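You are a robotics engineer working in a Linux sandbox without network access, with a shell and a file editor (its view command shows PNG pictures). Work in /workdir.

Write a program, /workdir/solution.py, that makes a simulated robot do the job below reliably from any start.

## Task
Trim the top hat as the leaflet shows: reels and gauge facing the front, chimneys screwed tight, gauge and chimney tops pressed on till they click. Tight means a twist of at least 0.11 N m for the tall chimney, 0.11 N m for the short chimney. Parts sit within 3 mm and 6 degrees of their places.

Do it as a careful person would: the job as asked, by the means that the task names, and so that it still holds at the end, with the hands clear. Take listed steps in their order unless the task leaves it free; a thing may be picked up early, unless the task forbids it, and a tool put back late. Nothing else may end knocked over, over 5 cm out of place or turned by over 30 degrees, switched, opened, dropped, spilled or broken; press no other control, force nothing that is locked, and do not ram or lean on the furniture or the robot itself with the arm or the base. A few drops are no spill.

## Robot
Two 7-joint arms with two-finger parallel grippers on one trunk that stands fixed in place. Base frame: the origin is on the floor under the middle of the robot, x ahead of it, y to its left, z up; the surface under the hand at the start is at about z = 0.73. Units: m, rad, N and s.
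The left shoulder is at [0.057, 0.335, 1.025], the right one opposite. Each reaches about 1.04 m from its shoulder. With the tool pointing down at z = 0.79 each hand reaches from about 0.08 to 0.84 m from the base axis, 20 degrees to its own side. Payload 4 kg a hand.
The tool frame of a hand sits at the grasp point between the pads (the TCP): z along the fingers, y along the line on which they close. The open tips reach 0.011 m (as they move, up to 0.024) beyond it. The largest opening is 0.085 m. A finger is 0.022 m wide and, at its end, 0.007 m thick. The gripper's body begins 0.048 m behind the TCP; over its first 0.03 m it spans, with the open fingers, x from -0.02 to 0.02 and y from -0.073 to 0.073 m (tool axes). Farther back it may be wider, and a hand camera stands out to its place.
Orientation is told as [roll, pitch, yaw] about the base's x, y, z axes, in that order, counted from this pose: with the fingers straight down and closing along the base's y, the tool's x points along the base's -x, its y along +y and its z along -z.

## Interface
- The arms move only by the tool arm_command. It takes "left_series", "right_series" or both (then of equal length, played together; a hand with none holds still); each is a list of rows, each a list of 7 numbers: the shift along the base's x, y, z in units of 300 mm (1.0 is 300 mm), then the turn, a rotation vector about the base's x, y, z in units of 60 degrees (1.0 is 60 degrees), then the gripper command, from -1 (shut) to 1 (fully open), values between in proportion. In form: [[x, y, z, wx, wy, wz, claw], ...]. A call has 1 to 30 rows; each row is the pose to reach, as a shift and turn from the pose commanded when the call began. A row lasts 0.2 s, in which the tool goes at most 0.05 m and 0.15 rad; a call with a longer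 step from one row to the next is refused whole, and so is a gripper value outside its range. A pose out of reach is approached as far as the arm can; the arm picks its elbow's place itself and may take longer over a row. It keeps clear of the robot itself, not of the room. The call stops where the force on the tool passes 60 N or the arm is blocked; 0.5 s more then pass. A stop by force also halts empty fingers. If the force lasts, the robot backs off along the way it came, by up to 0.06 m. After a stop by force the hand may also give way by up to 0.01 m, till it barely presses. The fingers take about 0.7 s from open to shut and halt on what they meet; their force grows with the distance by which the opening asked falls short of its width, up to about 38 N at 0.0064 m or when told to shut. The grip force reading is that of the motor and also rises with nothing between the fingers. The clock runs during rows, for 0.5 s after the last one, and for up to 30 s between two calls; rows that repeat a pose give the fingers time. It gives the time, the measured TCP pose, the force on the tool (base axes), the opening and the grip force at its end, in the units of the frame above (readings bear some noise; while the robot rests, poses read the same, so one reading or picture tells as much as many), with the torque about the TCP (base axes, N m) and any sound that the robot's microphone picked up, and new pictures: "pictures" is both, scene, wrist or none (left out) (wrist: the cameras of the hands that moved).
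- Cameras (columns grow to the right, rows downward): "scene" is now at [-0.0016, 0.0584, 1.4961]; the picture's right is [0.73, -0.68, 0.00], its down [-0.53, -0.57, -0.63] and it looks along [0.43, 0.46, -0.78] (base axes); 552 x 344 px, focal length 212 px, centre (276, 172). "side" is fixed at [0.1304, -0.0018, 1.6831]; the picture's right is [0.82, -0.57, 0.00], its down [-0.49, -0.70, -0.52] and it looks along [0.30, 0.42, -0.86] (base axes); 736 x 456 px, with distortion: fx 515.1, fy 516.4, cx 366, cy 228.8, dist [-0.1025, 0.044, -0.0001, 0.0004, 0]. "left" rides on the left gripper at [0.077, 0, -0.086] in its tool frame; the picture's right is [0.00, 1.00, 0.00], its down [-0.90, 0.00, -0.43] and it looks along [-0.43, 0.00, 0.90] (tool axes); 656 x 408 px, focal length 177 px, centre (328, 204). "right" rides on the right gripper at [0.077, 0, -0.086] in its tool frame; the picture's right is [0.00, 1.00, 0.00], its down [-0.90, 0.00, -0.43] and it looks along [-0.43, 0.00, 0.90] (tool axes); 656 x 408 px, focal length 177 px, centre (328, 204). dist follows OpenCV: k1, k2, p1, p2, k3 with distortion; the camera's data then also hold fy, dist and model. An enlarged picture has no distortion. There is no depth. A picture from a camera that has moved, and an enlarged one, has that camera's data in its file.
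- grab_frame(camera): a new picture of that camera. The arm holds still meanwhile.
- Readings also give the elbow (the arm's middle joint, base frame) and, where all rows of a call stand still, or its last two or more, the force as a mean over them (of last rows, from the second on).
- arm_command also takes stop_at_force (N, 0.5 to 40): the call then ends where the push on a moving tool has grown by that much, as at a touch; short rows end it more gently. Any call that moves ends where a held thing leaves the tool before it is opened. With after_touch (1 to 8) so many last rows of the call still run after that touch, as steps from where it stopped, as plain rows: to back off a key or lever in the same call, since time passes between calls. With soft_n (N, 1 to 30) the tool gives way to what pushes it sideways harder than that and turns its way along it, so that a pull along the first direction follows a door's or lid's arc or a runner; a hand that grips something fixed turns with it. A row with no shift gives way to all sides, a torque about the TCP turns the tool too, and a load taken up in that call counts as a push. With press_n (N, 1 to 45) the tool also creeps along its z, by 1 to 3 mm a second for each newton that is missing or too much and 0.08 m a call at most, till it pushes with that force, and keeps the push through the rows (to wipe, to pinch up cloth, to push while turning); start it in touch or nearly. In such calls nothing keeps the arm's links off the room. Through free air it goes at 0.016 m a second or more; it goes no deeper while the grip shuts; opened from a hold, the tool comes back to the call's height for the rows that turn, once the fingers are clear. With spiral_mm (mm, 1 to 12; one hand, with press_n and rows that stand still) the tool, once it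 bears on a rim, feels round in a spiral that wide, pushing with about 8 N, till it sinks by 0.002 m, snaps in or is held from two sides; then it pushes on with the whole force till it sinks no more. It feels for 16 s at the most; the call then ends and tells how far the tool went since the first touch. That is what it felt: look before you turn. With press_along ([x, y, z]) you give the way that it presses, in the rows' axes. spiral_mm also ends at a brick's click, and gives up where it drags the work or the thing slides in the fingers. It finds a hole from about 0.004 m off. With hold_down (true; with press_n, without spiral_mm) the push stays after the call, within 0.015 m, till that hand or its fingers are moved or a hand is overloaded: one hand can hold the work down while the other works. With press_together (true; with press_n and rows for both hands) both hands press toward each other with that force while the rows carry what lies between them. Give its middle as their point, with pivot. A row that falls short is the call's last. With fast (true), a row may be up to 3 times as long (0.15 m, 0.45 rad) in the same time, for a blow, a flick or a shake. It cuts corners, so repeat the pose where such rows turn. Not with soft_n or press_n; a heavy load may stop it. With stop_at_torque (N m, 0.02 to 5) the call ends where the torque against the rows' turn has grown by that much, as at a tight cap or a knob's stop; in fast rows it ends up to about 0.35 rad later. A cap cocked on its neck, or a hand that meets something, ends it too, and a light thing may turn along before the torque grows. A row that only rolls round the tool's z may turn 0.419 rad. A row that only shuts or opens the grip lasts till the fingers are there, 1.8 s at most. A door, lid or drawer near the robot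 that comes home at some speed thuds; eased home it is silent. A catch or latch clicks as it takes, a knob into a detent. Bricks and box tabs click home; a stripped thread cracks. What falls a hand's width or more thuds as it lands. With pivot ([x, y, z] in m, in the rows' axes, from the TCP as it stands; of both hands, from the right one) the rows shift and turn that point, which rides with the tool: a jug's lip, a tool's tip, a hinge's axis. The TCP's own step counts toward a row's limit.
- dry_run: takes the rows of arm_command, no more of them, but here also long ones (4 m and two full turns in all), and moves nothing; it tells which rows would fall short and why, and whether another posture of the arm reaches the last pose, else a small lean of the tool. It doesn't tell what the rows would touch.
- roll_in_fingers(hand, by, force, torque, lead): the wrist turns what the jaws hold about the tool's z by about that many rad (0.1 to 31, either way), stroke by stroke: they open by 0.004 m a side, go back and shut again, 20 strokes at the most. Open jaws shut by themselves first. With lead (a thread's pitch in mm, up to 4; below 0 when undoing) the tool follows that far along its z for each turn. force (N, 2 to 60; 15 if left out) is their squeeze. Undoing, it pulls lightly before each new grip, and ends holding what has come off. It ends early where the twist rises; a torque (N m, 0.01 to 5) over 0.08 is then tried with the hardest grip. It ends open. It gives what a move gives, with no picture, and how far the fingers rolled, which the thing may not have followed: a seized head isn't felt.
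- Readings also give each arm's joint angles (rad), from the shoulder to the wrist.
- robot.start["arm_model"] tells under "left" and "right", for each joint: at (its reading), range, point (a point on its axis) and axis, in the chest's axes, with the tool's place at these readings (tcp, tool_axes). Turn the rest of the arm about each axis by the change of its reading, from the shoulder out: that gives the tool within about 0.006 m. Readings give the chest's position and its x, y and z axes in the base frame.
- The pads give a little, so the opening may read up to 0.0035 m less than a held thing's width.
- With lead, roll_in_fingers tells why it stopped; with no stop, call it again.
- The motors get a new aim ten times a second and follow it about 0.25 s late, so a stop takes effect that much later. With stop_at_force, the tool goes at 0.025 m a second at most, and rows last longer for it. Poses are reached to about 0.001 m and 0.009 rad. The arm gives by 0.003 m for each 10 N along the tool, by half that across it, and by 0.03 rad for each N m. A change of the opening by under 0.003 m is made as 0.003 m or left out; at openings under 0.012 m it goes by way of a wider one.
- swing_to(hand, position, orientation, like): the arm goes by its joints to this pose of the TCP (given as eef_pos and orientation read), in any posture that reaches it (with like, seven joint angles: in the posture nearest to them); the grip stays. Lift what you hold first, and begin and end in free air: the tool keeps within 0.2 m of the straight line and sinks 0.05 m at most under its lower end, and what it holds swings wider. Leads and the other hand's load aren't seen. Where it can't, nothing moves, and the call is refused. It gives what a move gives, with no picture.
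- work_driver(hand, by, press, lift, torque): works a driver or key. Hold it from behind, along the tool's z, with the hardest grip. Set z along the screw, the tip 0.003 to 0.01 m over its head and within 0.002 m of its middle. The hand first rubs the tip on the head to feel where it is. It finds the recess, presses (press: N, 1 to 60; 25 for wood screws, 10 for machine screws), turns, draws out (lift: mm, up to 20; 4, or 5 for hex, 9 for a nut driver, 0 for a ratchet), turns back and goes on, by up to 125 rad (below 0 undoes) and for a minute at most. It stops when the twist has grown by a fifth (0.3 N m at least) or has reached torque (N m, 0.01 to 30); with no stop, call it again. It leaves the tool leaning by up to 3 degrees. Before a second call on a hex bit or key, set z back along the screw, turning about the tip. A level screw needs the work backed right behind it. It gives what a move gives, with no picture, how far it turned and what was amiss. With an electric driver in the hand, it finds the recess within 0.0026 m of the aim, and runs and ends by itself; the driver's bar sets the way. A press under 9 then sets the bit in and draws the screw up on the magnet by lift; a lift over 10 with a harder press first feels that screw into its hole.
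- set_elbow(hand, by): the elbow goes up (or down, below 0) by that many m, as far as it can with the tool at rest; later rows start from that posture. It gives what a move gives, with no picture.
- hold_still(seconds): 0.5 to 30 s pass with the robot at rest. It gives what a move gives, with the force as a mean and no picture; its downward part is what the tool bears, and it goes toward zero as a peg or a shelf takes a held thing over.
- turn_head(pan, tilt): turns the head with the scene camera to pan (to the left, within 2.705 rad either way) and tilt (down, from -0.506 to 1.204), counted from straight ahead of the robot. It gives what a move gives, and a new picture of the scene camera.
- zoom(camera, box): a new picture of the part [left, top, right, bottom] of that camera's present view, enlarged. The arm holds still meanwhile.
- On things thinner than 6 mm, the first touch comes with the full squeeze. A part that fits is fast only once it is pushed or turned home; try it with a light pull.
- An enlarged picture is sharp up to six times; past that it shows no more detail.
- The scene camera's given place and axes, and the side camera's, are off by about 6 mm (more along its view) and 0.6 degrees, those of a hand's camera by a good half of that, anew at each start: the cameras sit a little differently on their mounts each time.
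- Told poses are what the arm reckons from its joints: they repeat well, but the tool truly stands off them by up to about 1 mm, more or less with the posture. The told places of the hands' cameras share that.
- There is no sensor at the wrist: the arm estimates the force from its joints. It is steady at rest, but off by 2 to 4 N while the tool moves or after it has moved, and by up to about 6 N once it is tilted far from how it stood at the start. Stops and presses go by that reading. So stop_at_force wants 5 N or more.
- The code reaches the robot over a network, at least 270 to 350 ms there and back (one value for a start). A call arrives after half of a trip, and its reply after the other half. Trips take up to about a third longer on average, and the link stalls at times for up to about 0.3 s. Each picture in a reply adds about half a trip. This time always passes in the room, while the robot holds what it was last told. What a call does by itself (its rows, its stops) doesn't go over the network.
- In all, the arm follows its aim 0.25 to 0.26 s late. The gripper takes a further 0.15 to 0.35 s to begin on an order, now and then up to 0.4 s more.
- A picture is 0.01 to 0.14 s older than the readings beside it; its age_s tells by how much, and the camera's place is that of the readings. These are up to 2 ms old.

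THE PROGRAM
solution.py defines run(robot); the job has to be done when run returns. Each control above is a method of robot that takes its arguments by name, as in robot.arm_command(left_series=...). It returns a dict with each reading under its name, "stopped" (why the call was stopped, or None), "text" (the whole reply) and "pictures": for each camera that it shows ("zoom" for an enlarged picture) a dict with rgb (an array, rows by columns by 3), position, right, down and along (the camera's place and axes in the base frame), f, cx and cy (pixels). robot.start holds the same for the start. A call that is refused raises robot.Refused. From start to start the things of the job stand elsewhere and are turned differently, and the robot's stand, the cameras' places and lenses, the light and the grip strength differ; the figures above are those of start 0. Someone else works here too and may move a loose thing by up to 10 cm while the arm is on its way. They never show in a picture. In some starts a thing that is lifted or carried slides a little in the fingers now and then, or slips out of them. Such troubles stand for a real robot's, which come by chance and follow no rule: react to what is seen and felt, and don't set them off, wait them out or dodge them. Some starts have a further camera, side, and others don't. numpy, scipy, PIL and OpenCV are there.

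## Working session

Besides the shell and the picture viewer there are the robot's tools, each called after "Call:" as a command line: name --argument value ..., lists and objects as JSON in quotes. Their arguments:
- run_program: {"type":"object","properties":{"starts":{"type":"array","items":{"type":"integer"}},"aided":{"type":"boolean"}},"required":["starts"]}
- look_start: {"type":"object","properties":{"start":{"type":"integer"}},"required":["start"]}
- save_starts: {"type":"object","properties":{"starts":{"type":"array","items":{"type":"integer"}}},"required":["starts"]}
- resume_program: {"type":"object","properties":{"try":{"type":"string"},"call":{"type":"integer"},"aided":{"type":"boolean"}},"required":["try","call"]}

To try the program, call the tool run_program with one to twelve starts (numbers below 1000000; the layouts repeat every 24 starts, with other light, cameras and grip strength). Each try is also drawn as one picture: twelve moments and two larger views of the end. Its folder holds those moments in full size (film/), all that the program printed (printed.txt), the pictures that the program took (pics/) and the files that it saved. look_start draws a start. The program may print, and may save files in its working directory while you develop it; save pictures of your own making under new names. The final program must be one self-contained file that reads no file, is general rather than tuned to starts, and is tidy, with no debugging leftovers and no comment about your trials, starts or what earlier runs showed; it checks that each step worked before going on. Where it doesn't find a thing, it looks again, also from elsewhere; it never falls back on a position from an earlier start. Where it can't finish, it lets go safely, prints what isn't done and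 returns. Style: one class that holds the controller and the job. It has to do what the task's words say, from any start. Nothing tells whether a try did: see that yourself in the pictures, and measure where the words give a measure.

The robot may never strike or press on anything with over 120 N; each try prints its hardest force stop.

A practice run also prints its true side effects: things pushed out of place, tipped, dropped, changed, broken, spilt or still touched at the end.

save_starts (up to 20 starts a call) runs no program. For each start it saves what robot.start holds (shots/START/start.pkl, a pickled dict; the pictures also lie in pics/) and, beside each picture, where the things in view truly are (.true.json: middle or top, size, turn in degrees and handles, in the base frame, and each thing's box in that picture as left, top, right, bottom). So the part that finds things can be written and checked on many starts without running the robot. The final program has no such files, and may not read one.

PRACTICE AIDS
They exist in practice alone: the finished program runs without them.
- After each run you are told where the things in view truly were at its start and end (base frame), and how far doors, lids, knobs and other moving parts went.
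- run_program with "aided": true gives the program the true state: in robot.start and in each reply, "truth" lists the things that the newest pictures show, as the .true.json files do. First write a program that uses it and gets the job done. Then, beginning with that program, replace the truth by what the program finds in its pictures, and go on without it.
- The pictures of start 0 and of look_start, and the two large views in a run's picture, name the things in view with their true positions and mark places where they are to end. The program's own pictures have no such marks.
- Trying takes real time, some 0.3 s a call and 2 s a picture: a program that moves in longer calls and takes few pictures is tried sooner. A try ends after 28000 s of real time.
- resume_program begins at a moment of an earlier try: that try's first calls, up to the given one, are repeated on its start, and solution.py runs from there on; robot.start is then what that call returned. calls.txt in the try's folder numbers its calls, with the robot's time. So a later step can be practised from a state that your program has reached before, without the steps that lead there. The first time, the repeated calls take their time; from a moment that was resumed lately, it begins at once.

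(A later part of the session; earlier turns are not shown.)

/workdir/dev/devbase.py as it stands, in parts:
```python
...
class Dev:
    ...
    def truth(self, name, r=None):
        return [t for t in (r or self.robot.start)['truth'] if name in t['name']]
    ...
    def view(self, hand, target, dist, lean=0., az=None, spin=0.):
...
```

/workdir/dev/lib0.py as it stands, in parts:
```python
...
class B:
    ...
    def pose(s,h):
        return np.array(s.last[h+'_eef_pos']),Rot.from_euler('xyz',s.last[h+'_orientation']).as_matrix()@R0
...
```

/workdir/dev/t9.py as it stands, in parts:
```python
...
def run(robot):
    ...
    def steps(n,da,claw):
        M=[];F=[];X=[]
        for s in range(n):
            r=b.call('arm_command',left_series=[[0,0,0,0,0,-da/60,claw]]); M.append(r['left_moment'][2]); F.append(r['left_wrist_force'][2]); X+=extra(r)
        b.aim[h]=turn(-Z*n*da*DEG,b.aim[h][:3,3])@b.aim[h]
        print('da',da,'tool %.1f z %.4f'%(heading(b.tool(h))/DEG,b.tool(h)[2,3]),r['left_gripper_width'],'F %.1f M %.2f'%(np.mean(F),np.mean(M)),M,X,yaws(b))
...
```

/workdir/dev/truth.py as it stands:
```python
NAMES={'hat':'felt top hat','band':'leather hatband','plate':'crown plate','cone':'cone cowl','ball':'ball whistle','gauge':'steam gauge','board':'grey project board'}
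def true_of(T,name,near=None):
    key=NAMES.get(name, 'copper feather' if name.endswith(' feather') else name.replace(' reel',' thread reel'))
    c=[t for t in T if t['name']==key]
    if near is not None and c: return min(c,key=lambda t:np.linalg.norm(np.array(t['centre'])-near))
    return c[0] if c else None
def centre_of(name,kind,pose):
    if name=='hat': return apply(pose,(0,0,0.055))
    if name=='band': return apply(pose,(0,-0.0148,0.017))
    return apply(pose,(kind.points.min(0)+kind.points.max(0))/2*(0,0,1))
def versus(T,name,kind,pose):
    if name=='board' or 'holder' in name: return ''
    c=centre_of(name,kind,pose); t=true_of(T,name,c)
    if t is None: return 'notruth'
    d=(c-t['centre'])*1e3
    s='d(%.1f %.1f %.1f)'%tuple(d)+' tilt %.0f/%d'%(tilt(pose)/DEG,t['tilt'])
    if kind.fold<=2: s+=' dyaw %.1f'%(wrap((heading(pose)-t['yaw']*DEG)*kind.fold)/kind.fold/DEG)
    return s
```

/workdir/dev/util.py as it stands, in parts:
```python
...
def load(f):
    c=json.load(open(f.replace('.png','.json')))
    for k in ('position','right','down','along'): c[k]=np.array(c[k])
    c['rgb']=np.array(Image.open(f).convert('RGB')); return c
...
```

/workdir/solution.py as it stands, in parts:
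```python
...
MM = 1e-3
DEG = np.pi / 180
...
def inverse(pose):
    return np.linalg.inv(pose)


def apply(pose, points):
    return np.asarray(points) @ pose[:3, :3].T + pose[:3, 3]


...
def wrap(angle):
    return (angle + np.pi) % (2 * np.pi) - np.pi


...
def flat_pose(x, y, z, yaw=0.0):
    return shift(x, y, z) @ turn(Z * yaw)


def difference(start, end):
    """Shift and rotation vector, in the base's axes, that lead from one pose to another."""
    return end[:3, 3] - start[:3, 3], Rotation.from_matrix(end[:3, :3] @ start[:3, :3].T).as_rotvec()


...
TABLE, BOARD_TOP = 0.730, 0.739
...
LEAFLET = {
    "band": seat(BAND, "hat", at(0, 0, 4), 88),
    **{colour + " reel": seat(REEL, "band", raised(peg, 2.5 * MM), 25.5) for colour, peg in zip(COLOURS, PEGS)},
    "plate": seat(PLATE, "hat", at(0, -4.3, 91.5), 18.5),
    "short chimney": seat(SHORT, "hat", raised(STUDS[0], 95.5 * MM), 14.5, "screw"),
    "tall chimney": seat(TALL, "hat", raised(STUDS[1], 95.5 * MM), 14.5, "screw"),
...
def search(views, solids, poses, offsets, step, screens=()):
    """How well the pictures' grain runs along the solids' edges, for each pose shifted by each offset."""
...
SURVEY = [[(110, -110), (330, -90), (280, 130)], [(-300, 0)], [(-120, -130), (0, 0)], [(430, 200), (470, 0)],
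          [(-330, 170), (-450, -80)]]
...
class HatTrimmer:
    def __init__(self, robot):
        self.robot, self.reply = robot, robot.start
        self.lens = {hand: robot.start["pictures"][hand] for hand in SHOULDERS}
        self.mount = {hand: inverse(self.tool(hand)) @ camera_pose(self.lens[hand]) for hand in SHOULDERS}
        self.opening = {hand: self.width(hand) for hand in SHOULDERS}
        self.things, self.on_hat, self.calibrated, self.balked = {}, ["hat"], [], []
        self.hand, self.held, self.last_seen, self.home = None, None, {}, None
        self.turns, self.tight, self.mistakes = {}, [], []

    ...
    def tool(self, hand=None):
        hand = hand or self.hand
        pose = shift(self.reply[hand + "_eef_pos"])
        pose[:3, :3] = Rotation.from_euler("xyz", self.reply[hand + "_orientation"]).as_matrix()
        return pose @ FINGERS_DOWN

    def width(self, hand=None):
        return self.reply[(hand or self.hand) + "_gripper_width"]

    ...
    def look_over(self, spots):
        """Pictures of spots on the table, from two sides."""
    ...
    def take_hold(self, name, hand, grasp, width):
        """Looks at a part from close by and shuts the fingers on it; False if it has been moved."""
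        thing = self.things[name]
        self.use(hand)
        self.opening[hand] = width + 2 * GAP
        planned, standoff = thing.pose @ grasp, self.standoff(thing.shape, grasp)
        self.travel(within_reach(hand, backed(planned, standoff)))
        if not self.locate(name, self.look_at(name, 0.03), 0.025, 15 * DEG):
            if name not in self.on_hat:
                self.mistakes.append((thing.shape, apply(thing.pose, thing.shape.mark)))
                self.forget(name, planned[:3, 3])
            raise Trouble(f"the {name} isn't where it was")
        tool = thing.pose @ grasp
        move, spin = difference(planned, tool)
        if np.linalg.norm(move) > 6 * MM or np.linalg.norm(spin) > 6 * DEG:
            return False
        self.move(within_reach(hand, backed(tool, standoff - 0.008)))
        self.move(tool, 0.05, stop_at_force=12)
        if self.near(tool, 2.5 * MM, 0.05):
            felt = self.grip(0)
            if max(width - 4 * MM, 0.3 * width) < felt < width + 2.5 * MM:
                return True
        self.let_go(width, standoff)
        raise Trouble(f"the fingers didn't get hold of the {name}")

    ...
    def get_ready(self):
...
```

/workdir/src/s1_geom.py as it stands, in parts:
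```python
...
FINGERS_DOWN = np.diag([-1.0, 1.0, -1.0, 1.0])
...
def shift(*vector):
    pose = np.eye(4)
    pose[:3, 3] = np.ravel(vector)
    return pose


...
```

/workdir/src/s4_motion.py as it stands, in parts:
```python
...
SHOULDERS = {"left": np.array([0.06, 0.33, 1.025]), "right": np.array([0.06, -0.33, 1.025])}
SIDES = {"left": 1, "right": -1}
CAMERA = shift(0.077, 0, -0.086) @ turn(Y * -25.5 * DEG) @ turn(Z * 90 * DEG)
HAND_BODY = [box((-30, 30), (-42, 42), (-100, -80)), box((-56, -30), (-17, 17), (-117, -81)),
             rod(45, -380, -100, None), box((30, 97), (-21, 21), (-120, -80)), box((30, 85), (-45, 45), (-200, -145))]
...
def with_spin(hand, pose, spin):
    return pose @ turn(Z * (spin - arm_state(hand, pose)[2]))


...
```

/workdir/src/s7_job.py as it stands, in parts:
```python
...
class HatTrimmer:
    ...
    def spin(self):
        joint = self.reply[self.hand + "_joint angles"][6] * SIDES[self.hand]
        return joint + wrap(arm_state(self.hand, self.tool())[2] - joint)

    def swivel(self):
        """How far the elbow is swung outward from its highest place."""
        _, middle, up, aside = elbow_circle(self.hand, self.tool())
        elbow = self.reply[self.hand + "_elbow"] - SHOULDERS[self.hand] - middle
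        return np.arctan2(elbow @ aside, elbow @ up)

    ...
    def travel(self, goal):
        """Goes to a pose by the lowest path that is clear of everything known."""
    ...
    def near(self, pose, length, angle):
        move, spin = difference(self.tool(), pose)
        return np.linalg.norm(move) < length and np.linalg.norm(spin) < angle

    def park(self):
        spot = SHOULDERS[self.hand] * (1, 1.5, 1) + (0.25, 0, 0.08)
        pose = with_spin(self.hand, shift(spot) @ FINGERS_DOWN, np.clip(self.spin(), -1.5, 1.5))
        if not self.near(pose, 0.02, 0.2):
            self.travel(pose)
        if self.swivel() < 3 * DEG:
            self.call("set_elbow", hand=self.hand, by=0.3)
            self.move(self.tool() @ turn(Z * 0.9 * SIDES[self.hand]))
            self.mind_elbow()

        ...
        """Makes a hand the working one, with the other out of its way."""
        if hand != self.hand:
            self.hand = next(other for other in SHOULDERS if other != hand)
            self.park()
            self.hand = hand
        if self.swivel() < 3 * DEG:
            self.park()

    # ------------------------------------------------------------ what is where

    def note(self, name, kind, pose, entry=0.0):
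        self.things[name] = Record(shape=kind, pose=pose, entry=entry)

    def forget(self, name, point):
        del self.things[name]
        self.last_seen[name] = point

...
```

```bash
cd /workdir; df -h . | tail -1; du -sh runs; python3 -c "
import json
T=json.load(open('shots/11/pics/000_side.true.json'))
print(type(T)); T=T if isinstance(T,list) else T['things']
for t in T: print(t)
"; ls runs/018_start6 runs/018_start6/pics; cat dev/util.py dev/sheet.py; cat runs/017_start6/calls.txt | head -20
```

```text
/dev/vda        252G  1.8G   80G   3% /
306M	runs
<class 'dict'>
{'name': 'felt top hat', 'centre': [0.39, 0.605, 0.794], 'size': [0.28, 0.28, 0.11], 'yaw': -89.0, 'tilt': 0, 'foot_top_z': [0.739, 0.849], 'box': [299, 207, 382, 268]}
{'name': 'leather hatband', 'centre': [0.396, 0.965, 0.756], 'size': [0.197, 0.215, 0.034], 'yaw': -41.0, 'tilt': 0, 'foot_top_z': [0.739, 0.773], 'box': [230, 271, 305, 326]}
{'name': 'red thread reel', 'centre': [0.268, 0.334, 0.757], 'size': [0.027, 0.028, 0.036], 'yaw': -89.0, 'tilt': 0, 'foot_top_z': [0.739, 0.775], 'box': [408, 207, 415, 220]}
{'name': 'yellow thread reel', 'centre': [0.267, 0.454, 0.757], 'size': [0.027, 0.028, 0.036], 'yaw': -89.0, 'tilt': 0, 'foot_top_z': [0.739, 0.775], 'box': [391, 223, 399, 236]}
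{'name': 'green thread reel', 'centre': [0.274, 0.274, 0.757], 'size': [0.027, 0.028, 0.036], 'yaw': -89.0, 'tilt': 0, 'foot_top_z': [0.739, 0.775], 'box': [414, 201, 422, 213]}
{'name': 'blue thread reel', 'centre': [0.268, 0.394, 0.757], 'size': [0.027, 0.028, 0.036], 'yaw': -89.0, 'tilt': 0, 'foot_top_z': [0.739, 0.775], 'box': [399, 215, 408, 228]}
{'name': 'purple thread reel', 'centre': [0.329, 0.3, 0.757], 'size': [0.027, 0.028, 0.036], 'yaw': -89.0, 'tilt': 0, 'foot_top_z': [0.739, 0.775], 'box': [397, 199, 405, 212]}
{'name': 'copper feather', 'centre': [0.518, 0.352, 0.8], 'size': [0.026, 0.014, 0.122], 'yaw': -89.0, 'tilt': 0, 'foot_top_z': [0.739, 0.861], 'box': [348, 173, 352, 197]}
{'name': 'copper feather', 'centre': [0.519, 0.292, 0.8], 'size': [0.026, 0.014, 0.122], 'yaw': -89.0, 'tilt': 0, 'foot_top_z': [0.739, 0.861], 'box': [358, 167, 361, 190]}
{'name': 'crown plate', 'centre': [0.419, 0.381, 0.748], 'size': [0.104, 0.076, 0.019], 'yaw': -89.0, 'tilt': 0, 'foot_top_z': [0.739, 0.758], 'box': [358, 203, 385, 221]}
{'name': 'tall chimney', 'centre': [0.454, 0.281, 0.773], 'size': [0.027, 0.028, 0.068], 'yaw': -89.0, 'tilt': 0, 'foot_top_z': [0.739, 0.807], 'box': [371, 183, 379, 201]}
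{'name': 'cone cowl', 'centre': [0.348, 0.212, 0.751], 'size': [0.034, 0.034, 0.024], 'yaw': 71.0, 'tilt': 0, 'foot_top_z': [0.739, 0.763], 'box': [403, 193, 413, 200]}
{'name': 'short chimney', 'centre': [0.404, 0.27, 0.752], 'size': [0.027, 0.028, 0.046], 'yaw': 117.0, 'tilt': 91, 'foot_top_z': [0.739, 0.766], 'box': [384, 192, 392, 202]}
{'name': 'ball whistle', 'centre': [0.669, 0.298, 0.743], 'size': [0.022, 0.022, 0.026], 'yaw': -79.0, 'tilt': 0, 'foot_top_z': [0.73, 0.756], 'box': [324, 182, 329, 190]}
{'name': 'steam gauge', 'centre': [0.494, 0.404, 0.746], 'size': [0.038, 0.014, 0.06], 'yaw': -115.0, 'tilt': 90, 'foot_top_z': [0.739, 0.753], 'box': [344, 204, 355, 210]}
{'name': 'top hat leaflet', 'centre': [0.669, 0.6, 0.863], 'size': [0.42, 0.193, 0.265], 'yaw': -90.0, 'tilt': 0, 'foot_top_z': [0.73, 0.995], 'box': [214, 131, 333, 258]}
runs/018_start6:
calls.txt
film
film.png
pics
printed.txt
solution.py

runs/018_start6/pics:
000_left.json
000_left.png
000_right.json
000_right.png
000_scene.json
000_scene.png
000_side.json
000_side.png
import json, numpy as np, cv2, glob, sys
from PIL import Image, ImageDraw
sys.path.insert(0,'/workdir/dev')
from sheet import sheet
def load(f):
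    c=json.load(open(f.replace('.png','.json')))
    for k in ('position','right','down','along'): c[k]=np.array(c[k])
    c['rgb']=np.array(Image.open(f).convert('RGB')); return c
def proj(c,P):
    d=np.asarray(P)-c['position']; z=d@c['along']
    return np.stack([c['cx']+c['f']*(d@c['right'])/z,c['cy']+c['f']*(d@c['down'])/z],-1)
def ortho(c,O,U,V,ur,vr,s,step=10,gamma=1.0):
    """plane O+u U+v V (mm) with a grid; s px per mm"""
    u=np.arange(ur[0],ur[1],1/s); v=np.arange(vr[1],vr[0],-1/s)
    P=np.array(O)+u[None,:,None]*np.array(U)/1000+v[:,None,None]*np.array(V)/1000
    q=(proj(c,P)-0.5).astype(np.float32)
    im=cv2.remap(c['rgb'],q[...,0],q[...,1],cv2.INTER_CUBIC)
    im=(255*(im/255.)**gamma).astype(np.uint8)
    o=im.copy()
    for a in range(int(np.ceil(ur[0]/step))*step,int(ur[1]),step):
        x=int(round((a-ur[0])*s)); cv2.line(o,(x,0),(x,im.shape[0]),(0,255,255),1); cv2.putText(im,str(a),(x+2,10),0,0.33,(0,255,0))
    for a in range(int(np.ceil(vr[0]/step))*step,int(vr[1]),step):
        y=int(round((vr[1]-a)*s)); cv2.line(o,(0,y),(im.shape[1],y),(0,255,255),1); cv2.putText(im,str(a),(2,y-2),0,0.33,(0,255,0))
    return cv2.addWeighted(im,0.75,o,0.25,0)
import sys
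from PIL import Image, ImageDraw
def sheet(files, out, cols=3, w=None, labels=None):
    ims=[Image.open(f).convert('RGB') if isinstance(f,str) else Image.fromarray(f) for f in files]
    if w: ims=[i.resize((w,int(i.height*w/i.width)),Image.LANCZOS) for i in ims]
    W=max(i.width for i in ims);H=max(i.height for i in ims)
    rows=(len(ims)+cols-1)//cols
    S=Image.new('RGB',(W*cols,H*rows))
    for k,i in enumerate(ims):
        S.paste(i,((k%cols)*W,(k//cols)*H))
        lab=labels[k] if labels else (files[k][-30:] if isinstance(files[k],str) else str(k))
        ImageDraw.Draw(S).text(((k%cols)*W+3,(k//cols)*H+3),lab,fill=(0,255,255))
    S.save(out)
if __name__=='__main__':
    sheet(sys.argv[4:],sys.argv[1],int(sys.argv[2]),int(sys.argv[3]) or None)
1 3.3 s arm_command
2 4.9 s arm_command
3 11.7 s arm_command
4 12.7 s arm_command
5 14.9 s arm_command
6 16.3 s arm_command
7 17.9 s arm_command
8 19.6 s arm_command
9 22.0 s arm_command
10 25.0 s arm_command
11 26.6 s arm_command
12 26.9 s zoom
13 32.4 s arm_command
14 34.0 s arm_command
15 35.4 s arm_command
16 37.4 s arm_command
17 37.7 s grab_frame
18 39.3 s arm_command
19 42.5 s arm_command
20 44.5 s arm_command
```

```bash
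cd /workdir; cat > dev/log.py <<'EOF'


# ================================================================ dev logging
import pickle, time, re
def pack(view):
    d={k:v for k,v in vars(view).items() if k in('camera','f','centre','screens')}
    d['png']=cv2.imencode('.png',view.rgb)[1]; return d
class Dev(HatTrimmer):
    def __init__(s,robot):
        super().__init__(robot); s.T=list(robot.start.get('truth') or []); s.n=0; s.ncall=0; s.fresh=[]; s.t0=time.time()
    def say(s,*a): print('[%d|%.0f]'%(s.ncall,s.reply['time']),*a,flush=True)
    def call(s,name,**a):
        s.ncall+=1; r=super().call(name,**a)
        if r.get('truth') is not None and name in('zoom','grab_frame'):
            s.fresh=list(r['truth']); names={t['name'] for t in s.fresh}
            s.T=s.fresh+[t for t in s.T if t['name'] not in names or ('feather' in t['name'] and not any(np.linalg.norm(np.subtract(t['centre'],o['centre']))<.02 for o in s.fresh))]
        extra=[l for l in r['text'].split('\n') if re.search('sound|heard|click|thud|crack|reach',l,re.I)]
        if r.get('stopped') or extra or 'stop_at_force' in a:
            s.say('   ',name,'stopped:',r.get('stopped'),'F',np.round(r.get(s.hand+'_wrist_force',0),1),extra or '')
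        return r
    def picture(s,points,margin):
        v=super().picture(points,margin); s.n+=1
        pickle.dump(dict(view=pack(v),tool=s.tool(),hand=s.hand,width=s.width(),mount=s.mount[s.hand],truth=s.fresh,allT=s.T,call=s.ncall,
             by=[f.f_code.co_name for f,_ in __import__('traceback').walk_stack(None)][:5],on_hat=list(s.on_hat),
             things={k:(t.pose,t.entry) for k,t in s.things.items()},held=s.held and dict(vars(s.held))),open('v%03d.pkl'%s.n,'wb'))
        return v
    def vs(s,name):
        t=s.things.get(name); return versus(s.T,name,t.shape,t.pose) if t and s.T else ''
    def calibrate(s):
        m=s.mount[s.hand]; super().calibrate(); d,w=difference(m,s.mount[s.hand])
        s.say('calibrated',s.hand,s.calibrated,np.round(d*1e3,1),np.round(w/DEG,2),s.vs('hat'))
    def find_hat(s):
        super().find_hat(); s.say('hat',s.vs('hat'))
    def survey(s,names):
        try: super().survey(names)
        finally:
            for k in s.things:
                if k in names: s.say('  found',k,s.vs(k))
    def locate(s,name,view,*a,**k):
        before=s.things[name].pose; ok=super().locate(name,view,*a,**k); d,w=difference(before,s.things[name].pose)
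        s.say('  locate v%d'%s.n,name,ok,'%.2f'%LAST[0],'moved',np.round(d*1e3,1),'%.1f'%(np.linalg.norm(w)/DEG),'err',s.vs(name)); return ok
    def look_in_hand(s):
        before=s.held.pose; super().look_in_hand(); d,w=difference(before,s.held.pose); h=s.held
        s.say('  inhand v%d'%s.n,'%.2f'%LAST[0],'moved',np.round(d*1e3,1),np.round(w/DEG,1),'err',versus(s.T,h.name,s.things[h.name].shape,s.tool()@h.pose) if s.T else '')
    def plan(s,name):
        t0=time.time(); m=super().plan(name); lean=lambda T:np.arccos(min(1,-T[2,2]))/DEG; P=s.things[name].pose@m.grasp
        s.say('PLAN',name,m.hand,'lean %.0f/%.0f'%(lean(P),lean(m.goal)),'w %.1f'%(m.width*1e3),'' if m.place is LEAFLET[name] else '(stop)','%.1fs'%(time.time()-t0)); return m
    def grip(s,opening):
        w=super().grip(opening)
        if not opening: s.say('  grip %.1f'%(w*1e3))
        return w
    def put(s,place,goal):
        g=super().put(place,goal); s.say('  put: above goal',np.round((s.tool()-g)[:3,3]*1e3,1)); return g
    def check(s,name):
        try: super().check(name)
        finally: s.say('  check v%d'%s.n,name,name in s.on_hat,'%.2f'%LAST[0],s.vs(name),s.seated(name))
    def seated(s,name):
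        h=true_of(s.T,'hat'); 
        if h is None or name not in s.things: return ''
        H=flat_pose(*h['centre'][:2],BOARD_TOP,h['yaw']*DEG); t=true_of(s.T,name,s.things[name].pose[:3,3])
        return t and 'TRUE in hat %s foot %.0f yaw %.0f tilt %d'%(np.round(apply(inverse(H),t['centre'])*1e3,1),(t['foot_top_z'][0]-BOARD_TOP)*1e3,wrap((t['yaw']-h['yaw'])*DEG)/DEG,t['tilt'])
    def hat_turn(s,axis):
        a=super().hat_turn(axis); s.say('  hat turned %.1f'%(a/DEG),s.turns); return a
LAST=[0]
_fit_edges=fit_edges
def fit_edges(*a,**k):
    r=_fit_edges(*a,**k); LAST[0]=r[1]; return r
def run(robot):
    Dev(robot).run()
EOF
cat > dev/x2.py <<'EOF'
class Dev2(Dev):
    def survey(s,names):
        board=s.things['board'].pose
        for spots in SURVEY:
            n=s.n; s.look_over(apply(board,np.array([(x,y,0) for x,y in spots])*MM)); s.say('round',n+1,s.n,s.hand)
def run(robot):
    b=Dev2(robot); b.get_ready()
EOF
cat > dev/build.sh <<'EOF'
#!/bin/sh
cd /workdir; cat src/s*.py > solution.py
if [ $# -gt 0 ]; then cat dev/truth.py dev/log.py >> solution.py; for f in "$@"; do [ "$f" = log ] || cat dev/$f.py >> solution.py; done; fi
python3 -c "compile(open('solution.py').read(),'s','exec')"
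EOF
chmod +x dev/build.sh; dev/build.sh x2
```

```text
(no output)
```

Call:
run_program --starts '[6,4,11,3]' --aided true

```text
start 6: the program ran to its end; ended at 78 s after 44 calls; force stops 0; side effects: none; picture: runs/019_start6/film.png
truly, at the start (base frame, m): felt top hat middle [0.45, 0.5, 0.794], turned -90.0 degrees; leather hatband middle [0.431, 0.821, 0.756], turned -156.0 degrees; red thread reel middle [0.325, 0.23, 0.757], turned -90.0 degrees; yellow thread reel middle [0.325, 0.35, 0.757], turned -90.0 degrees; green thread reel middle [0.33, 0.17, 0.757], turned -90.0 degrees; blue thread reel middle [0.325, 0.29, 0.757], turned -90.0 degrees; purple thread reel middle [0.385, 0.195, 0.757], turned -90.0 degrees; copper feather middle [0.575, 0.245, 0.8], turned -90.0 degrees; copper feather middle [0.575, 0.185, 0.8], turned -90.0 degrees; crown plate middle [0.476, 0.275, 0.748], turned -90.0 degrees; tall chimney middle [0.51, 0.175, 0.773], turned -90.0 degrees; cone cowl middle [0.265, 0.148, 0.744], turned -86.0 degrees; short chimney middle [0.445, 0.175, 0.762], turned -90.0 degrees; ball whistle middle [0.261, 0.235, 0.743], turned 4.0 degrees; steam gauge middle [0.57, 0.32, 0.769], turned -90.0 degrees; grey project board middle [0.45, 0.5, 0.746], turned -90.0 degrees
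truly, at the end (base frame, m): felt top hat middle [0.45, 0.5, 0.794], turned -90.0 degrees; leather hatband middle [0.431, 0.821, 0.756], turned -156.0 degrees; red thread reel middle [0.325, 0.23, 0.757], turned -90.0 degrees; yellow thread reel middle [0.325, 0.35, 0.757], turned -90.0 degrees; green thread reel middle [0.33, 0.17, 0.757], turned -90.0 degrees; blue thread reel middle [0.325, 0.29, 0.757], turned -90.0 degrees; purple thread reel middle [0.385, 0.195, 0.757], turned -90.0 degrees; copper feather middle [0.575, 0.245, 0.8], turned -90.0 degrees; copper feather middle [0.575, 0.185, 0.8], turned -90.0 degrees; crown plate middle [0.476, 0.275, 0.748], turned -90.0 degrees; tall chimney middle [0.51, 0.175, 0.773], turned -90.0 degrees; cone cowl middle [0.265, 0.148, 0.744], turned -86.0 degrees; short chimney middle [0.445, 0.175, 0.762], turned -90.0 degrees; ball whistle middle [0.261, 0.235, 0.743], turned 4.0 degrees; steam gauge middle [0.57, 0.32, 0.769], turned -90.0 degrees; grey project board middle [0.45, 0.5, 0.746], turned -90.0 degrees
[6|17] hat d(-2.4 3.8 0.1) tilt 0/0 dyaw -1.8
[13|31] calibrated left ['left'] [-1.7  1.5  2.5] [-0.14  0.09 -0.03] d(-0.4 0.0 0.1) tilt 0/0 dyaw -0.5
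[21|39] round 5 10 left
[25|49] round 11 12 left
[32|59] round 13 16 left
[38|66] round 17 20 left
[44|77] round 21 24 left

start 4: the program ran to its end; ended at 124 s after 60 calls; force stops 0; side effects: none; picture: runs/019_start4/film.png
truly, at the start (base frame, m): felt top hat middle [0.788, 0.091, 0.794], turned -135.0 degrees; leather hatband middle [1.019, 0.316, 0.756], turned -16.0 degrees; red thread reel middle [0.51, -0.013, 0.757], turned -135.0 degrees; yellow thread reel middle [0.594, 0.072, 0.757], turned -135.0 degrees; green thread reel middle [0.486, -0.06, 0.757], turned -125.0 degrees; blue thread reel middle [0.552, 0.03, 0.757], turned -135.0 degrees; purple thread reel middle [0.522, -0.089, 0.757], turned 52.0 degrees; copper feather middle [0.698, -0.178, 0.8], turned -135.0 degrees; copper feather middle [0.656, -0.221, 0.8], turned -135.0 degrees; crown plate middle [0.649, -0.087, 0.748], turned -135.0 degrees; tall chimney middle [0.603, -0.182, 0.773], turned -135.0 degrees; cone cowl middle [0.504, -0.209, 0.751], turned -16.0 degrees; short chimney middle [0.557, -0.137, 0.762], turned -135.0 degrees; ball whistle middle [0.499, -0.126, 0.752], turned -136.0 degrees; steam gauge middle [0.748, -0.121, 0.769], turned -135.0 degrees
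truly, at the end (base frame, m): felt top hat middle [0.788, 0.091, 0.794], turned -135.0 degrees; leather hatband middle [1.019, 0.316, 0.756], turned -16.0 degrees; red thread reel middle [0.51, -0.013, 0.757], turned -135.0 degrees; yellow thread reel middle [0.594, 0.072, 0.757], turned -135.0 degrees; green thread reel middle [0.486, -0.06, 0.757], turned -125.0 degrees; blue thread reel middle [0.552, 0.03, 0.757], turned -135.0 degrees; purple thread reel middle [0.522, -0.089, 0.757], turned 52.0 degrees; copper feather middle [0.698, -0.178, 0.8], turned -135.0 degrees; copper feather middle [0.656, -0.221, 0.8], turned -135.0 degrees; crown plate middle [0.649, -0.087, 0.748], turned -135.0 degrees; tall chimney middle [0.603, -0.182, 0.773], turned -135.0 degrees; cone cowl middle [0.504, -0.209, 0.751], turned -16.0 degrees; short chimney middle [0.557, -0.137, 0.762], turned -135.0 degrees; ball whistle middle [0.499, -0.126, 0.752], turned -136.0 degrees; steam gauge middle [0.748, -0.121, 0.769], turned -135.0 degrees; grey project board middle [0.788, 0.091, 0.746], turned -135.0 degrees
[2|5]     set_elbow stopped: None F [-0.4  1.9 -0.9] ['right hand out of reach, approached as far as the arm can: row 1']
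[6|13] hat d(-0.7 4.1 -0.0) tilt 0/0 dyaw -0.5
[13|28] calibrated left ['left'] [ 0.3 -3.4 -3.2] [-0.11  0.23  0.17] d(0.1 0.9 -0.1) tilt 0/0 dyaw 0.4
[16|38]     set_elbow stopped: None F [-1.7  0.2  0.5] ['right hand out of reach, approached as far as the arm can: row 1']
[27|72] calibrated right ['left', 'right'] [-0.4 -7.  -2.9] [-0.21  0.18 -0.21] d(0.4 1.3 -0.1) tilt 0/0 dyaw 0.2
[35|79] round 8 13 right
[40|92] round 14 15 left
[46|100] round 16 19 left
[53|112] round 20 23 right
[60|123] round 24 27 left

start 11: the program ran to its end; ended at 82 s after 44 calls; force stops 0; side effects: none; picture: runs/019_start11/film.png
truly, at the start (base frame, m): felt top hat middle [0.39, 0.605, 0.794], turned -89.0 degrees; leather hatband middle [0.396, 0.965, 0.756], turned -41.0 degrees; red thread reel middle [0.268, 0.334, 0.757], turned -89.0 degrees; yellow thread reel middle [0.267, 0.454, 0.757], turned -89.0 degrees; green thread reel middle [0.274, 0.274, 0.757], turned -89.0 degrees; blue thread reel middle [0.268, 0.394, 0.757], turned -89.0 degrees; purple thread reel middle [0.329, 0.3, 0.757], turned -89.0 degrees; copper feather middle [0.518, 0.352, 0.8], turned -89.0 degrees; copper feather middle [0.519, 0.292, 0.8], turned -89.0 degrees; crown plate middle [0.419, 0.381, 0.748], turned -89.0 degrees; tall chimney middle [0.454, 0.281, 0.773], turned -89.0 degrees; cone cowl middle [0.348, 0.212, 0.751], turned 71.0 degrees; short chimney middle [0.404, 0.27, 0.752], turned 117.0 degrees; ball whistle middle [0.669, 0.298, 0.743], turned -79.0 degrees; steam gauge middle [0.494, 0.404, 0.746], turned -115.0 degrees; top hat leaflet middle [0.669, 0.6, 0.863], turned -90.0 degrees
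truly, at the end (base frame, m): felt top hat middle [0.39, 0.605, 0.794], turned -89.0 degrees; leather hatband middle [0.396, 0.965, 0.756], turned -41.0 degrees; red thread reel middle [0.268, 0.334, 0.757], turned -89.0 degrees; yellow thread reel middle [0.267, 0.454, 0.757], turned -89.0 degrees; green thread reel middle [0.274, 0.274, 0.757], turned -89.0 degrees; blue thread reel middle [0.268, 0.394, 0.757], turned -89.0 degrees; purple thread reel middle [0.329, 0.3, 0.757], turned -89.0 degrees; copper feather middle [0.518, 0.352, 0.8], turned -89.0 degrees; copper feather middle [0.519, 0.292, 0.8], turned -89.0 degrees; crown plate middle [0.419, 0.381, 0.748], turned -89.0 degrees; tall chimney middle [0.454, 0.281, 0.773], turned -89.0 degrees; cone cowl middle [0.348, 0.212, 0.751], turned 71.0 degrees; short chimney middle [0.404, 0.27, 0.752], turned 117.0 degrees; ball whistle middle [0.669, 0.298, 0.743], turned -79.0 degrees; steam gauge middle [0.494, 0.404, 0.746], turned -115.0 degrees; grey project board middle [0.39, 0.605, 0.746], turned -89.0 degrees
[6|17] hat d(3.2 1.4 -0.1) tilt 0/0 dyaw -0.6
[13|33] calibrated left ['left'] [-1.6 -0.8  0.7] [ 0.06 -0.01  0.04] d(0.2 0.6 -0.1) tilt 0/0 dyaw -0.3
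[21|41] round 5 10 left
[25|52] round 11 12 left
[32|62] round 13 16 left
[38|70] round 17 20 left
[44|81] round 21 24 left

start 3: the program crashed; ended at 21 s after 7 calls; force stops 0; side effects: none; picture: runs/019_start3/film.png
truly, at the start (base frame, m): felt top hat middle [0.731, -0.027, 0.794], turned -135.0 degrees; leather hatband middle [1.027, 0.182, 0.756], turned 24.0 degrees; red thread reel middle [0.45, -0.127, 0.757], turned -135.0 degrees; yellow thread reel middle [0.536, -0.043, 0.757], turned -135.0 degrees; green thread reel middle [0.411, -0.173, 0.757], turned -135.0 degrees; blue thread reel middle [0.493, -0.085, 0.757], turned -135.0 degrees; purple thread reel middle [0.475, -0.181, 0.757], turned -104.0 degrees; copper feather middle [0.637, -0.295, 0.8], turned -135.0 degrees; copper feather middle [0.594, -0.337, 0.8], turned -135.0 degrees; crown plate middle [0.433, -0.338, 0.748], turned 168.0 degrees; tall chimney middle [0.541, -0.298, 0.773], turned -135.0 degrees; cone cowl middle [0.693, -0.451, 0.742], turned -76.0 degrees; short chimney middle [0.496, -0.252, 0.762], turned -135.0 degrees; ball whistle middle [0.373, -0.256, 0.752], turned -35.0 degrees; steam gauge middle [0.687, -0.239, 0.769], turned -135.0 degrees
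truly, at the end (base frame, m): felt top hat middle [0.731, -0.027, 0.794], turned -135.0 degrees; leather hatband middle [1.027, 0.182, 0.756], turned 24.0 degrees; red thread reel middle [0.45, -0.127, 0.757], turned -135.0 degrees; yellow thread reel middle [0.536, -0.043, 0.757], turned -135.0 degrees; green thread reel middle [0.411, -0.173, 0.757], turned -135.0 degrees; blue thread reel middle [0.493, -0.085, 0.757], turned -135.0 degrees; purple thread reel middle [0.475, -0.181, 0.757], turned -104.0 degrees; copper feather middle [0.637, -0.295, 0.8], turned -135.0 degrees; copper feather middle [0.594, -0.337, 0.8], turned -135.0 degrees; crown plate middle [0.433, -0.338, 0.748], turned 168.0 degrees; tall chimney middle [0.541, -0.298, 0.773], turned -135.0 degrees; cone cowl middle [0.693, -0.451, 0.742], turned -76.0 degrees; short chimney middle [0.496, -0.252, 0.762], turned -135.0 degrees; ball whistle middle [0.373, -0.256, 0.752], turned -35.0 degrees; steam gauge middle [0.687, -0.239, 0.769], turned -135.0 degrees; grey project board middle [0.731, -0.027, 0.746], turned -135.0 degrees
[6|18] hat d(0.5 -1.4 -0.0) tilt 0/0 dyaw -0.6
[7|20]     arm_command stopped: None F [ 0.7 -1.1  2.1] ['right hand out of reach, approached as far as the arm can: row 4 (row 4: joint 1 at its end (1 is at the shoulder); short by 0.017 m and 0.052 rad)']
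Traceback (most recent call last):
  File "solution.py", line 1652, in run
    b=Dev2(robot); b.get_ready()
                   ~~~~~~~~~~~^^
  File "solution.py", line 1538, in get_ready
    self.calibrate()
    ~~~~~~~~~~~~~~^^
  File "solution.py", line 1606, in calibrate
    m=s.mount[s.hand]; super().calibrate(); d,w=difference(m,s.mount[s.hand])
                       ~~~~~~~~~~~~~~~~~^^
  File "solution.py", line 1025, in calibrate
    self.travel(poses[0])
    ~~~~~~~~~~~^^^^^^^^^^
  File "solution.py", line 905, in travel
    raise Trouble("the arm didn't get to its goal")
<run_path>.Trouble: the arm didn't get to its goal
```

```bash
cd /workdir; python3 -c "
import pickle,numpy as np
s=pickle.load(open('shots/3/start.pkl','rb'))
for h in ('left','right'):
    m=s['arm_model'][h]
    print(h, {k:v for k,v in m.items() if k!='joints'})
    for j in m['joints']: print('  ',j)
    print(s[h+'_joint angles'],s[h+'_eef_pos'],s[h+'_elbow'])
"; cat runs/019_start3/calls.txt; ls runs/019_start3
```

```text
left {'at': [0.57805, 0.30194, -0.22881, 1.46869, 0.06685, 1.3809, 2.33124], 'range': [[-3.05433, 3.05433], [-2.19911, 2.19911], [-3.05433, 3.05433], [0.03491, 2.53073], [-3.05433, 3.05433], [-2.04204, 2.04204], [-3.05433, 3.05433]], 'point': [[0.06, 0.33, -0.1284], [0.0629, 0.3345, 0.0], [0.1188, 0.3057, 0.2009], [0.1666, 0.267, 0.4022], [0.3032, 0.1144, 0.3628], [0.3747, 0.039, 0.3426], [0.3741, 0.0389, 0.1752]], 'axis': [[0.0, 0.0, -1.0], [0.5464, 0.8375, 0.0], [0.249, -0.1625, 0.9548], [0.7136, 0.6973, -0.0674], [0.6768, -0.711, -0.1908], [0.7241, 0.6897, -0.0019], [-0.0028, 0.0002, -1.0]], 'slides': [False, False, False, False, False, False, False], 'tcp': [0.3737, 0.0389, 0.0331], 'tool_axes': [[-1.0, -0.0007, 0.0028], [-0.0007, 1.0, 0.0002], [-0.0028, 0.0002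, -1.0]]}
1 3.8 s set_elbow
2 7.6 s arm_command
3 11.3 s arm_command
4 13.8 s set_elbow
5 17.7 s arm_command
6 18.1 s zoom
7 20.4 s arm_command
calls.txt
film
film.png
pics
printed.txt
solution.py
v001.pklTraceback (most recent call last):
  File "<string>", line 7, in <module>
    for j in m['joints']: print('  ',j)
             ~^^^^^^^^^^
KeyError: 'joints'
```

View /workdir/runs/019_start3/film.png

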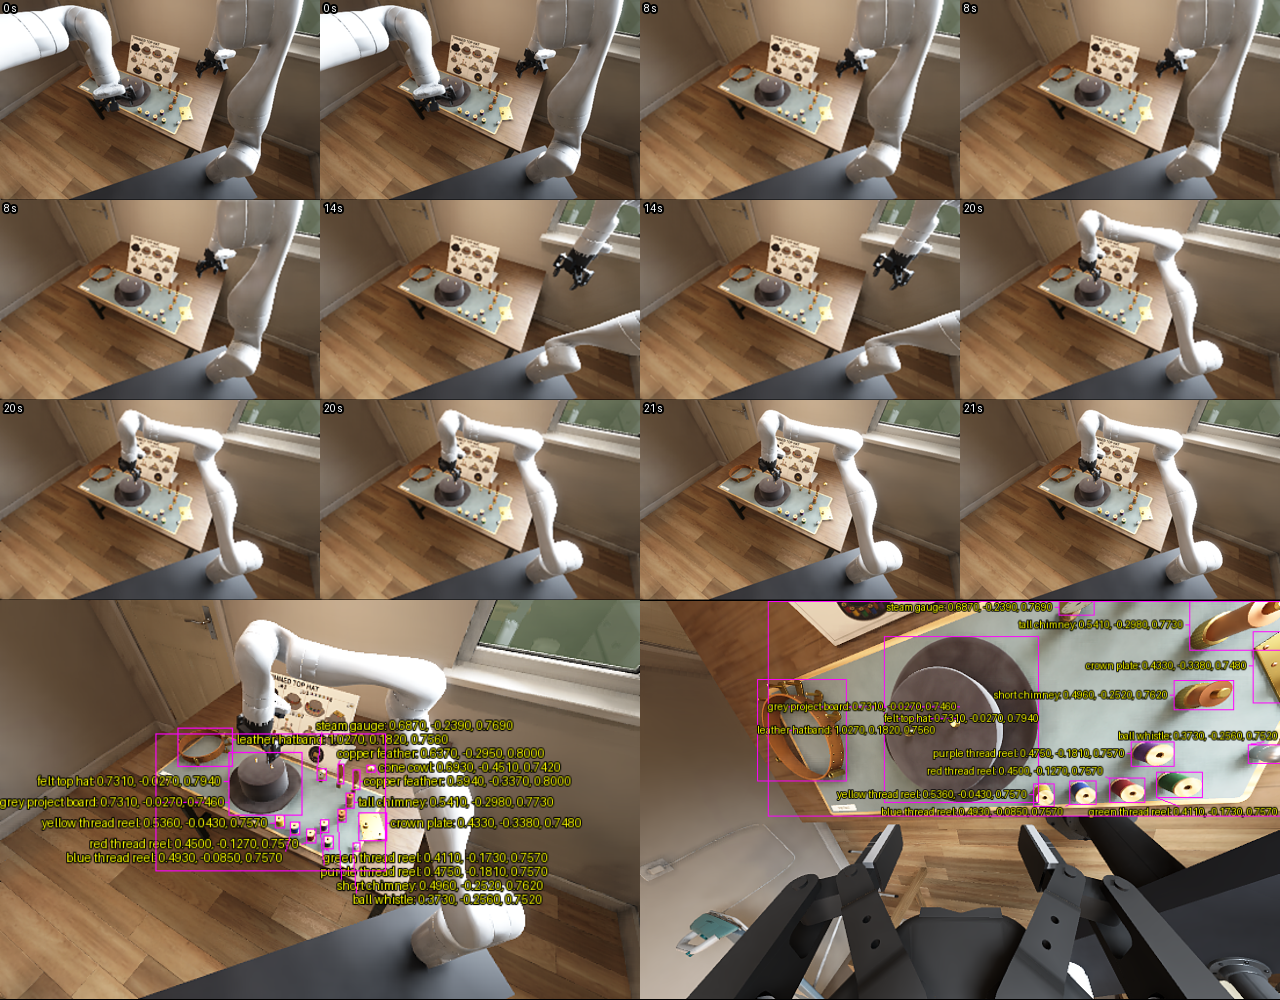

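```bash
cd /workdir; python3 -c "
import pickle,numpy as np
for n in range(12):
    s=pickle.load(open(f'shots/{n}/start.pkl','rb'))
    print(n,*[(np.round(s[h+'_joint angles'],1).tolist(),np.round(s[h+'_eef_pos'],2).tolist()) for h in ('left','right')])
print(s['arm_model']['right'])
"; grep -h "park\|elbow" runs/018_start6/printed.txt
```

```text
0 ([-0.5, 0.0, 0.1, 1.7, -0.0, 1.4, -2.6], [0.33, 0.5, 1.1]) ([0.8, 0.6, 0.0, 0.9, -0.0, 1.6, 2.4], [0.46, 0.07, 1.07])
1 ([0.1, 0.2, 0.5, 1.5, -0.1, 1.4, -2.7], [0.41, 0.47, 1.09]) ([0.8, 0.7, 0.0, 0.9, -0.0, 1.6, 2.3], [0.45, 0.09, 1.05])
2 ([0.1, 0.2, -0.2, 1.5, 0.0, 1.5, 2.8], [0.41, 0.2, 1.11]) ([0.0, 0.3, -0.6, 1.4, 0.2, 1.4, 2.5], [0.43, -0.15, 1.08])
3 ([0.6, 0.3, -0.2, 1.5, 0.1, 1.4, 2.3], [0.37, 0.04, 1.06]) ([0.6, 0.4, 1.1, 1.6, -0.4, 1.4, -2.5], [0.46, -0.43, 1.04])
4 ([-0.4, 0.4, -0.9, 1.4, 0.3, 1.4, 2.6], [0.48, 0.25, 1.06]) ([-0.6, 0.5, -1.2, 1.5, 0.5, 1.5, 2.5], [0.48, -0.26, 1.05])
5 ([0.3, 0.4, -0.4, 1.2, 0.1, 1.6, 2.5], [0.45, 0.1, 1.12]) ([-0.4, 0.4, -0.8, 1.5, 0.3, 1.3, 2.6], [0.49, -0.24, 1.03])
6 ([-0.0, 0.3, 0.7, 1.4, -0.2, 1.6, -2.4], [0.41, 0.55, 1.12]) ([0.8, 0.4, 0.0, 1.4, 0.0, 1.3, 2.3], [0.38, 0.02, 1.01])
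7 ([0.5, 0.2, 1.1, 1.5, -0.2, 1.5, -2.5], [0.42, 0.47, 1.1]) ([0.9, 0.4, 0.1, 1.4, -0.0, 1.3, 2.3], [0.38, 0.03, 1.02])
8 ([0.3, 0.4, -0.4, 1.2, 0.1, 1.6, 2.5], [0.45, 0.1, 1.1]) ([-0.5, 0.3, -1.1, 1.5, 0.2, 1.5, 2.6], [0.41, -0.21, 1.12])
9 ([-1.6, -0.4, -0.8, 2.0, -0.3, 1.4, -2.3], [0.27, 0.38, 1.05]) ([0.9, 0.4, 0.1, 1.2, -0.0, 1.5, 2.3], [0.37, 0.04, 1.07])
10 ([-0.1, 0.5, -0.7, 1.3, 0.3, 1.4, 2.5], [0.52, 0.16, 1.03]) ([0.7, 0.4, 1.1, 1.7, -0.4, 1.3, -2.7], [0.47, -0.36, 1.02])
11 ([-0.0, 0.4, 0.7, 1.4, -0.3, 1.4, -2.4], [0.47, 0.54, 1.04]) ([0.8, 0.4, -0.0, 1.5, 0.0, 1.3, 2.3], [0.38, 0.01, 1.02])
{'at': [0.80966, 0.38903, -0.0075, 1.45438, 0.00297, 1.29818, 2.3246], 'range': [[-3.05433, 3.05433], [-2.19911, 2.19911], [-3.05433, 3.05433], [0.03491, 2.53073], [-3.05433, 3.05433], [-2.04204, 2.04204], [-3.05433, 3.05433]], 'point': [[0.06, -0.33, -0.1284], [0.0639, -0.3337, 0.0], [0.1236, -0.2803, 0.1947], [0.174, -0.2182, 0.3893], [0.3066, -0.0674, 0.3332], [0.3763, 0.0071, 0.3047], [0.3762, 0.0073, 0.1372]], 'axis': [[0.0, 0.0, 1.0], [-0.7241, 0.6897, 0.0], [-0.2617, -0.2747, -0.9252], [-0.7289, 0.6847, 0.0029], [-0.6588, -0.7025, 0.2693], [-0.7294, 0.6841, 0.0], [-0.0001, 0.0, 1.0]], 'slides': [False, False, False, False, False, False, False], 'tcp': [0.3762, 0.0073, -0.0048], 'tool_axes': [[-1.0, -0.0005, -0.0001], [-0.0005, 1.0, 0.0], [0.0001, 0.0, -1.0]]}
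park t 3.9 psi 4 [ 0.05 -0.06  0.61  1.72  0.03  1.48  2.12] [ 0.49  1.62 -1.51] None [0.3094, -0.4953, 1.1052]
elbow t 7.1 psi 44 [ 1.18 -0.48  1.18  1.73  0.44  1.61  1.54] [ 0.49  1.62 -1.51] None [0.3096, -0.4951, 1.1053]
park t 10.7 psi 3 [-0.04 -0.05  0.52  1.71  0.03  1.48 -0.88] [ 0.49  1.63 -1.5 ] None [0.3096, 0.4945, 1.1047]
elbow t 14.2 psi 47 [ 1.22 -0.52  1.17  1.73  0.47  1.63 -1.51] [ 0.49  1.62 -1.5 ] None [0.3097, 0.4951, 1.1047]
```

```bash
cd /workdir; python3 - <<'EOF'
import re
p='src/s7_job.py'; s=open(p).read()
a=s.index("    def park(self):"); b=s.index("    # ------------------------------------------------------------ what is where")
s=s[:a]+'''    def well_posed(self):
        return self.swivel() > 10 * DEG and self.reply[self.hand + "_joint angles"][1] > 0.1

    def park(self):
        """Takes the hand aside, in the posture from which all of the table is in reach."""
        spot = shift(SHOULDERS[self.hand] * (1, 1.5, 1) + (0.25, 0, 0.08)) @ FINGERS_DOWN
        pose = with_spin(self.hand, spot, np.clip(self.spin(), -1.5, 1.5))
        if not self.near(pose, 0.02, 0.2) and (self.well_posed() or self.tool()[2, 3] < 1.0):
            self.travel(pose)
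        if not self.well_posed():
            angles = Rotation.from_matrix((with_spin(self.hand, spot, 0.0) @ FINGERS_DOWN)[:3, :3]).as_euler("xyz")
            self.call("swing_to", hand=self.hand, position=spot[:3, 3].tolist(), orientation=angles.tolist(), like=PARKED)

    def use(self, hand):
        """Makes a hand the working one, with the other out of its way."""
        if hand != self.hand:
            self.hand = next(other for other in SHOULDERS if other != hand)
            self.park()
            self.hand = hand
        if not self.well_posed():
            self.park()

'''+s[b:]
open(p,'w').write(s)
p='src/s4_motion.py'; s=open(p).read()
s=s.replace('SIDES = {"left": 1, "right": -1}\n','SIDES = {"left": 1, "right": -1}\nPARKED = [-1.95, 0.5, -1.95, 1.73, 0.45, 1.62, 0.0]\n')
open(p,'w').write(s)
p='dev/log.py'; s=open(p).read()
s=s.replace("        if r.get('stopped') or extra or 'stop_at_force' in a:","        if name=='swing_to': s.say('swing',s.hand,np.round(r[s.hand+'_joint angles'],2),'psi %.0f'%(s.swivel()/DEG))\n        if r.get('stopped') or extra or 'stop_at_force' in a:")
open(p,'w').write(s)
EOF
dev/build.sh x2
```

```text
(no output)
```

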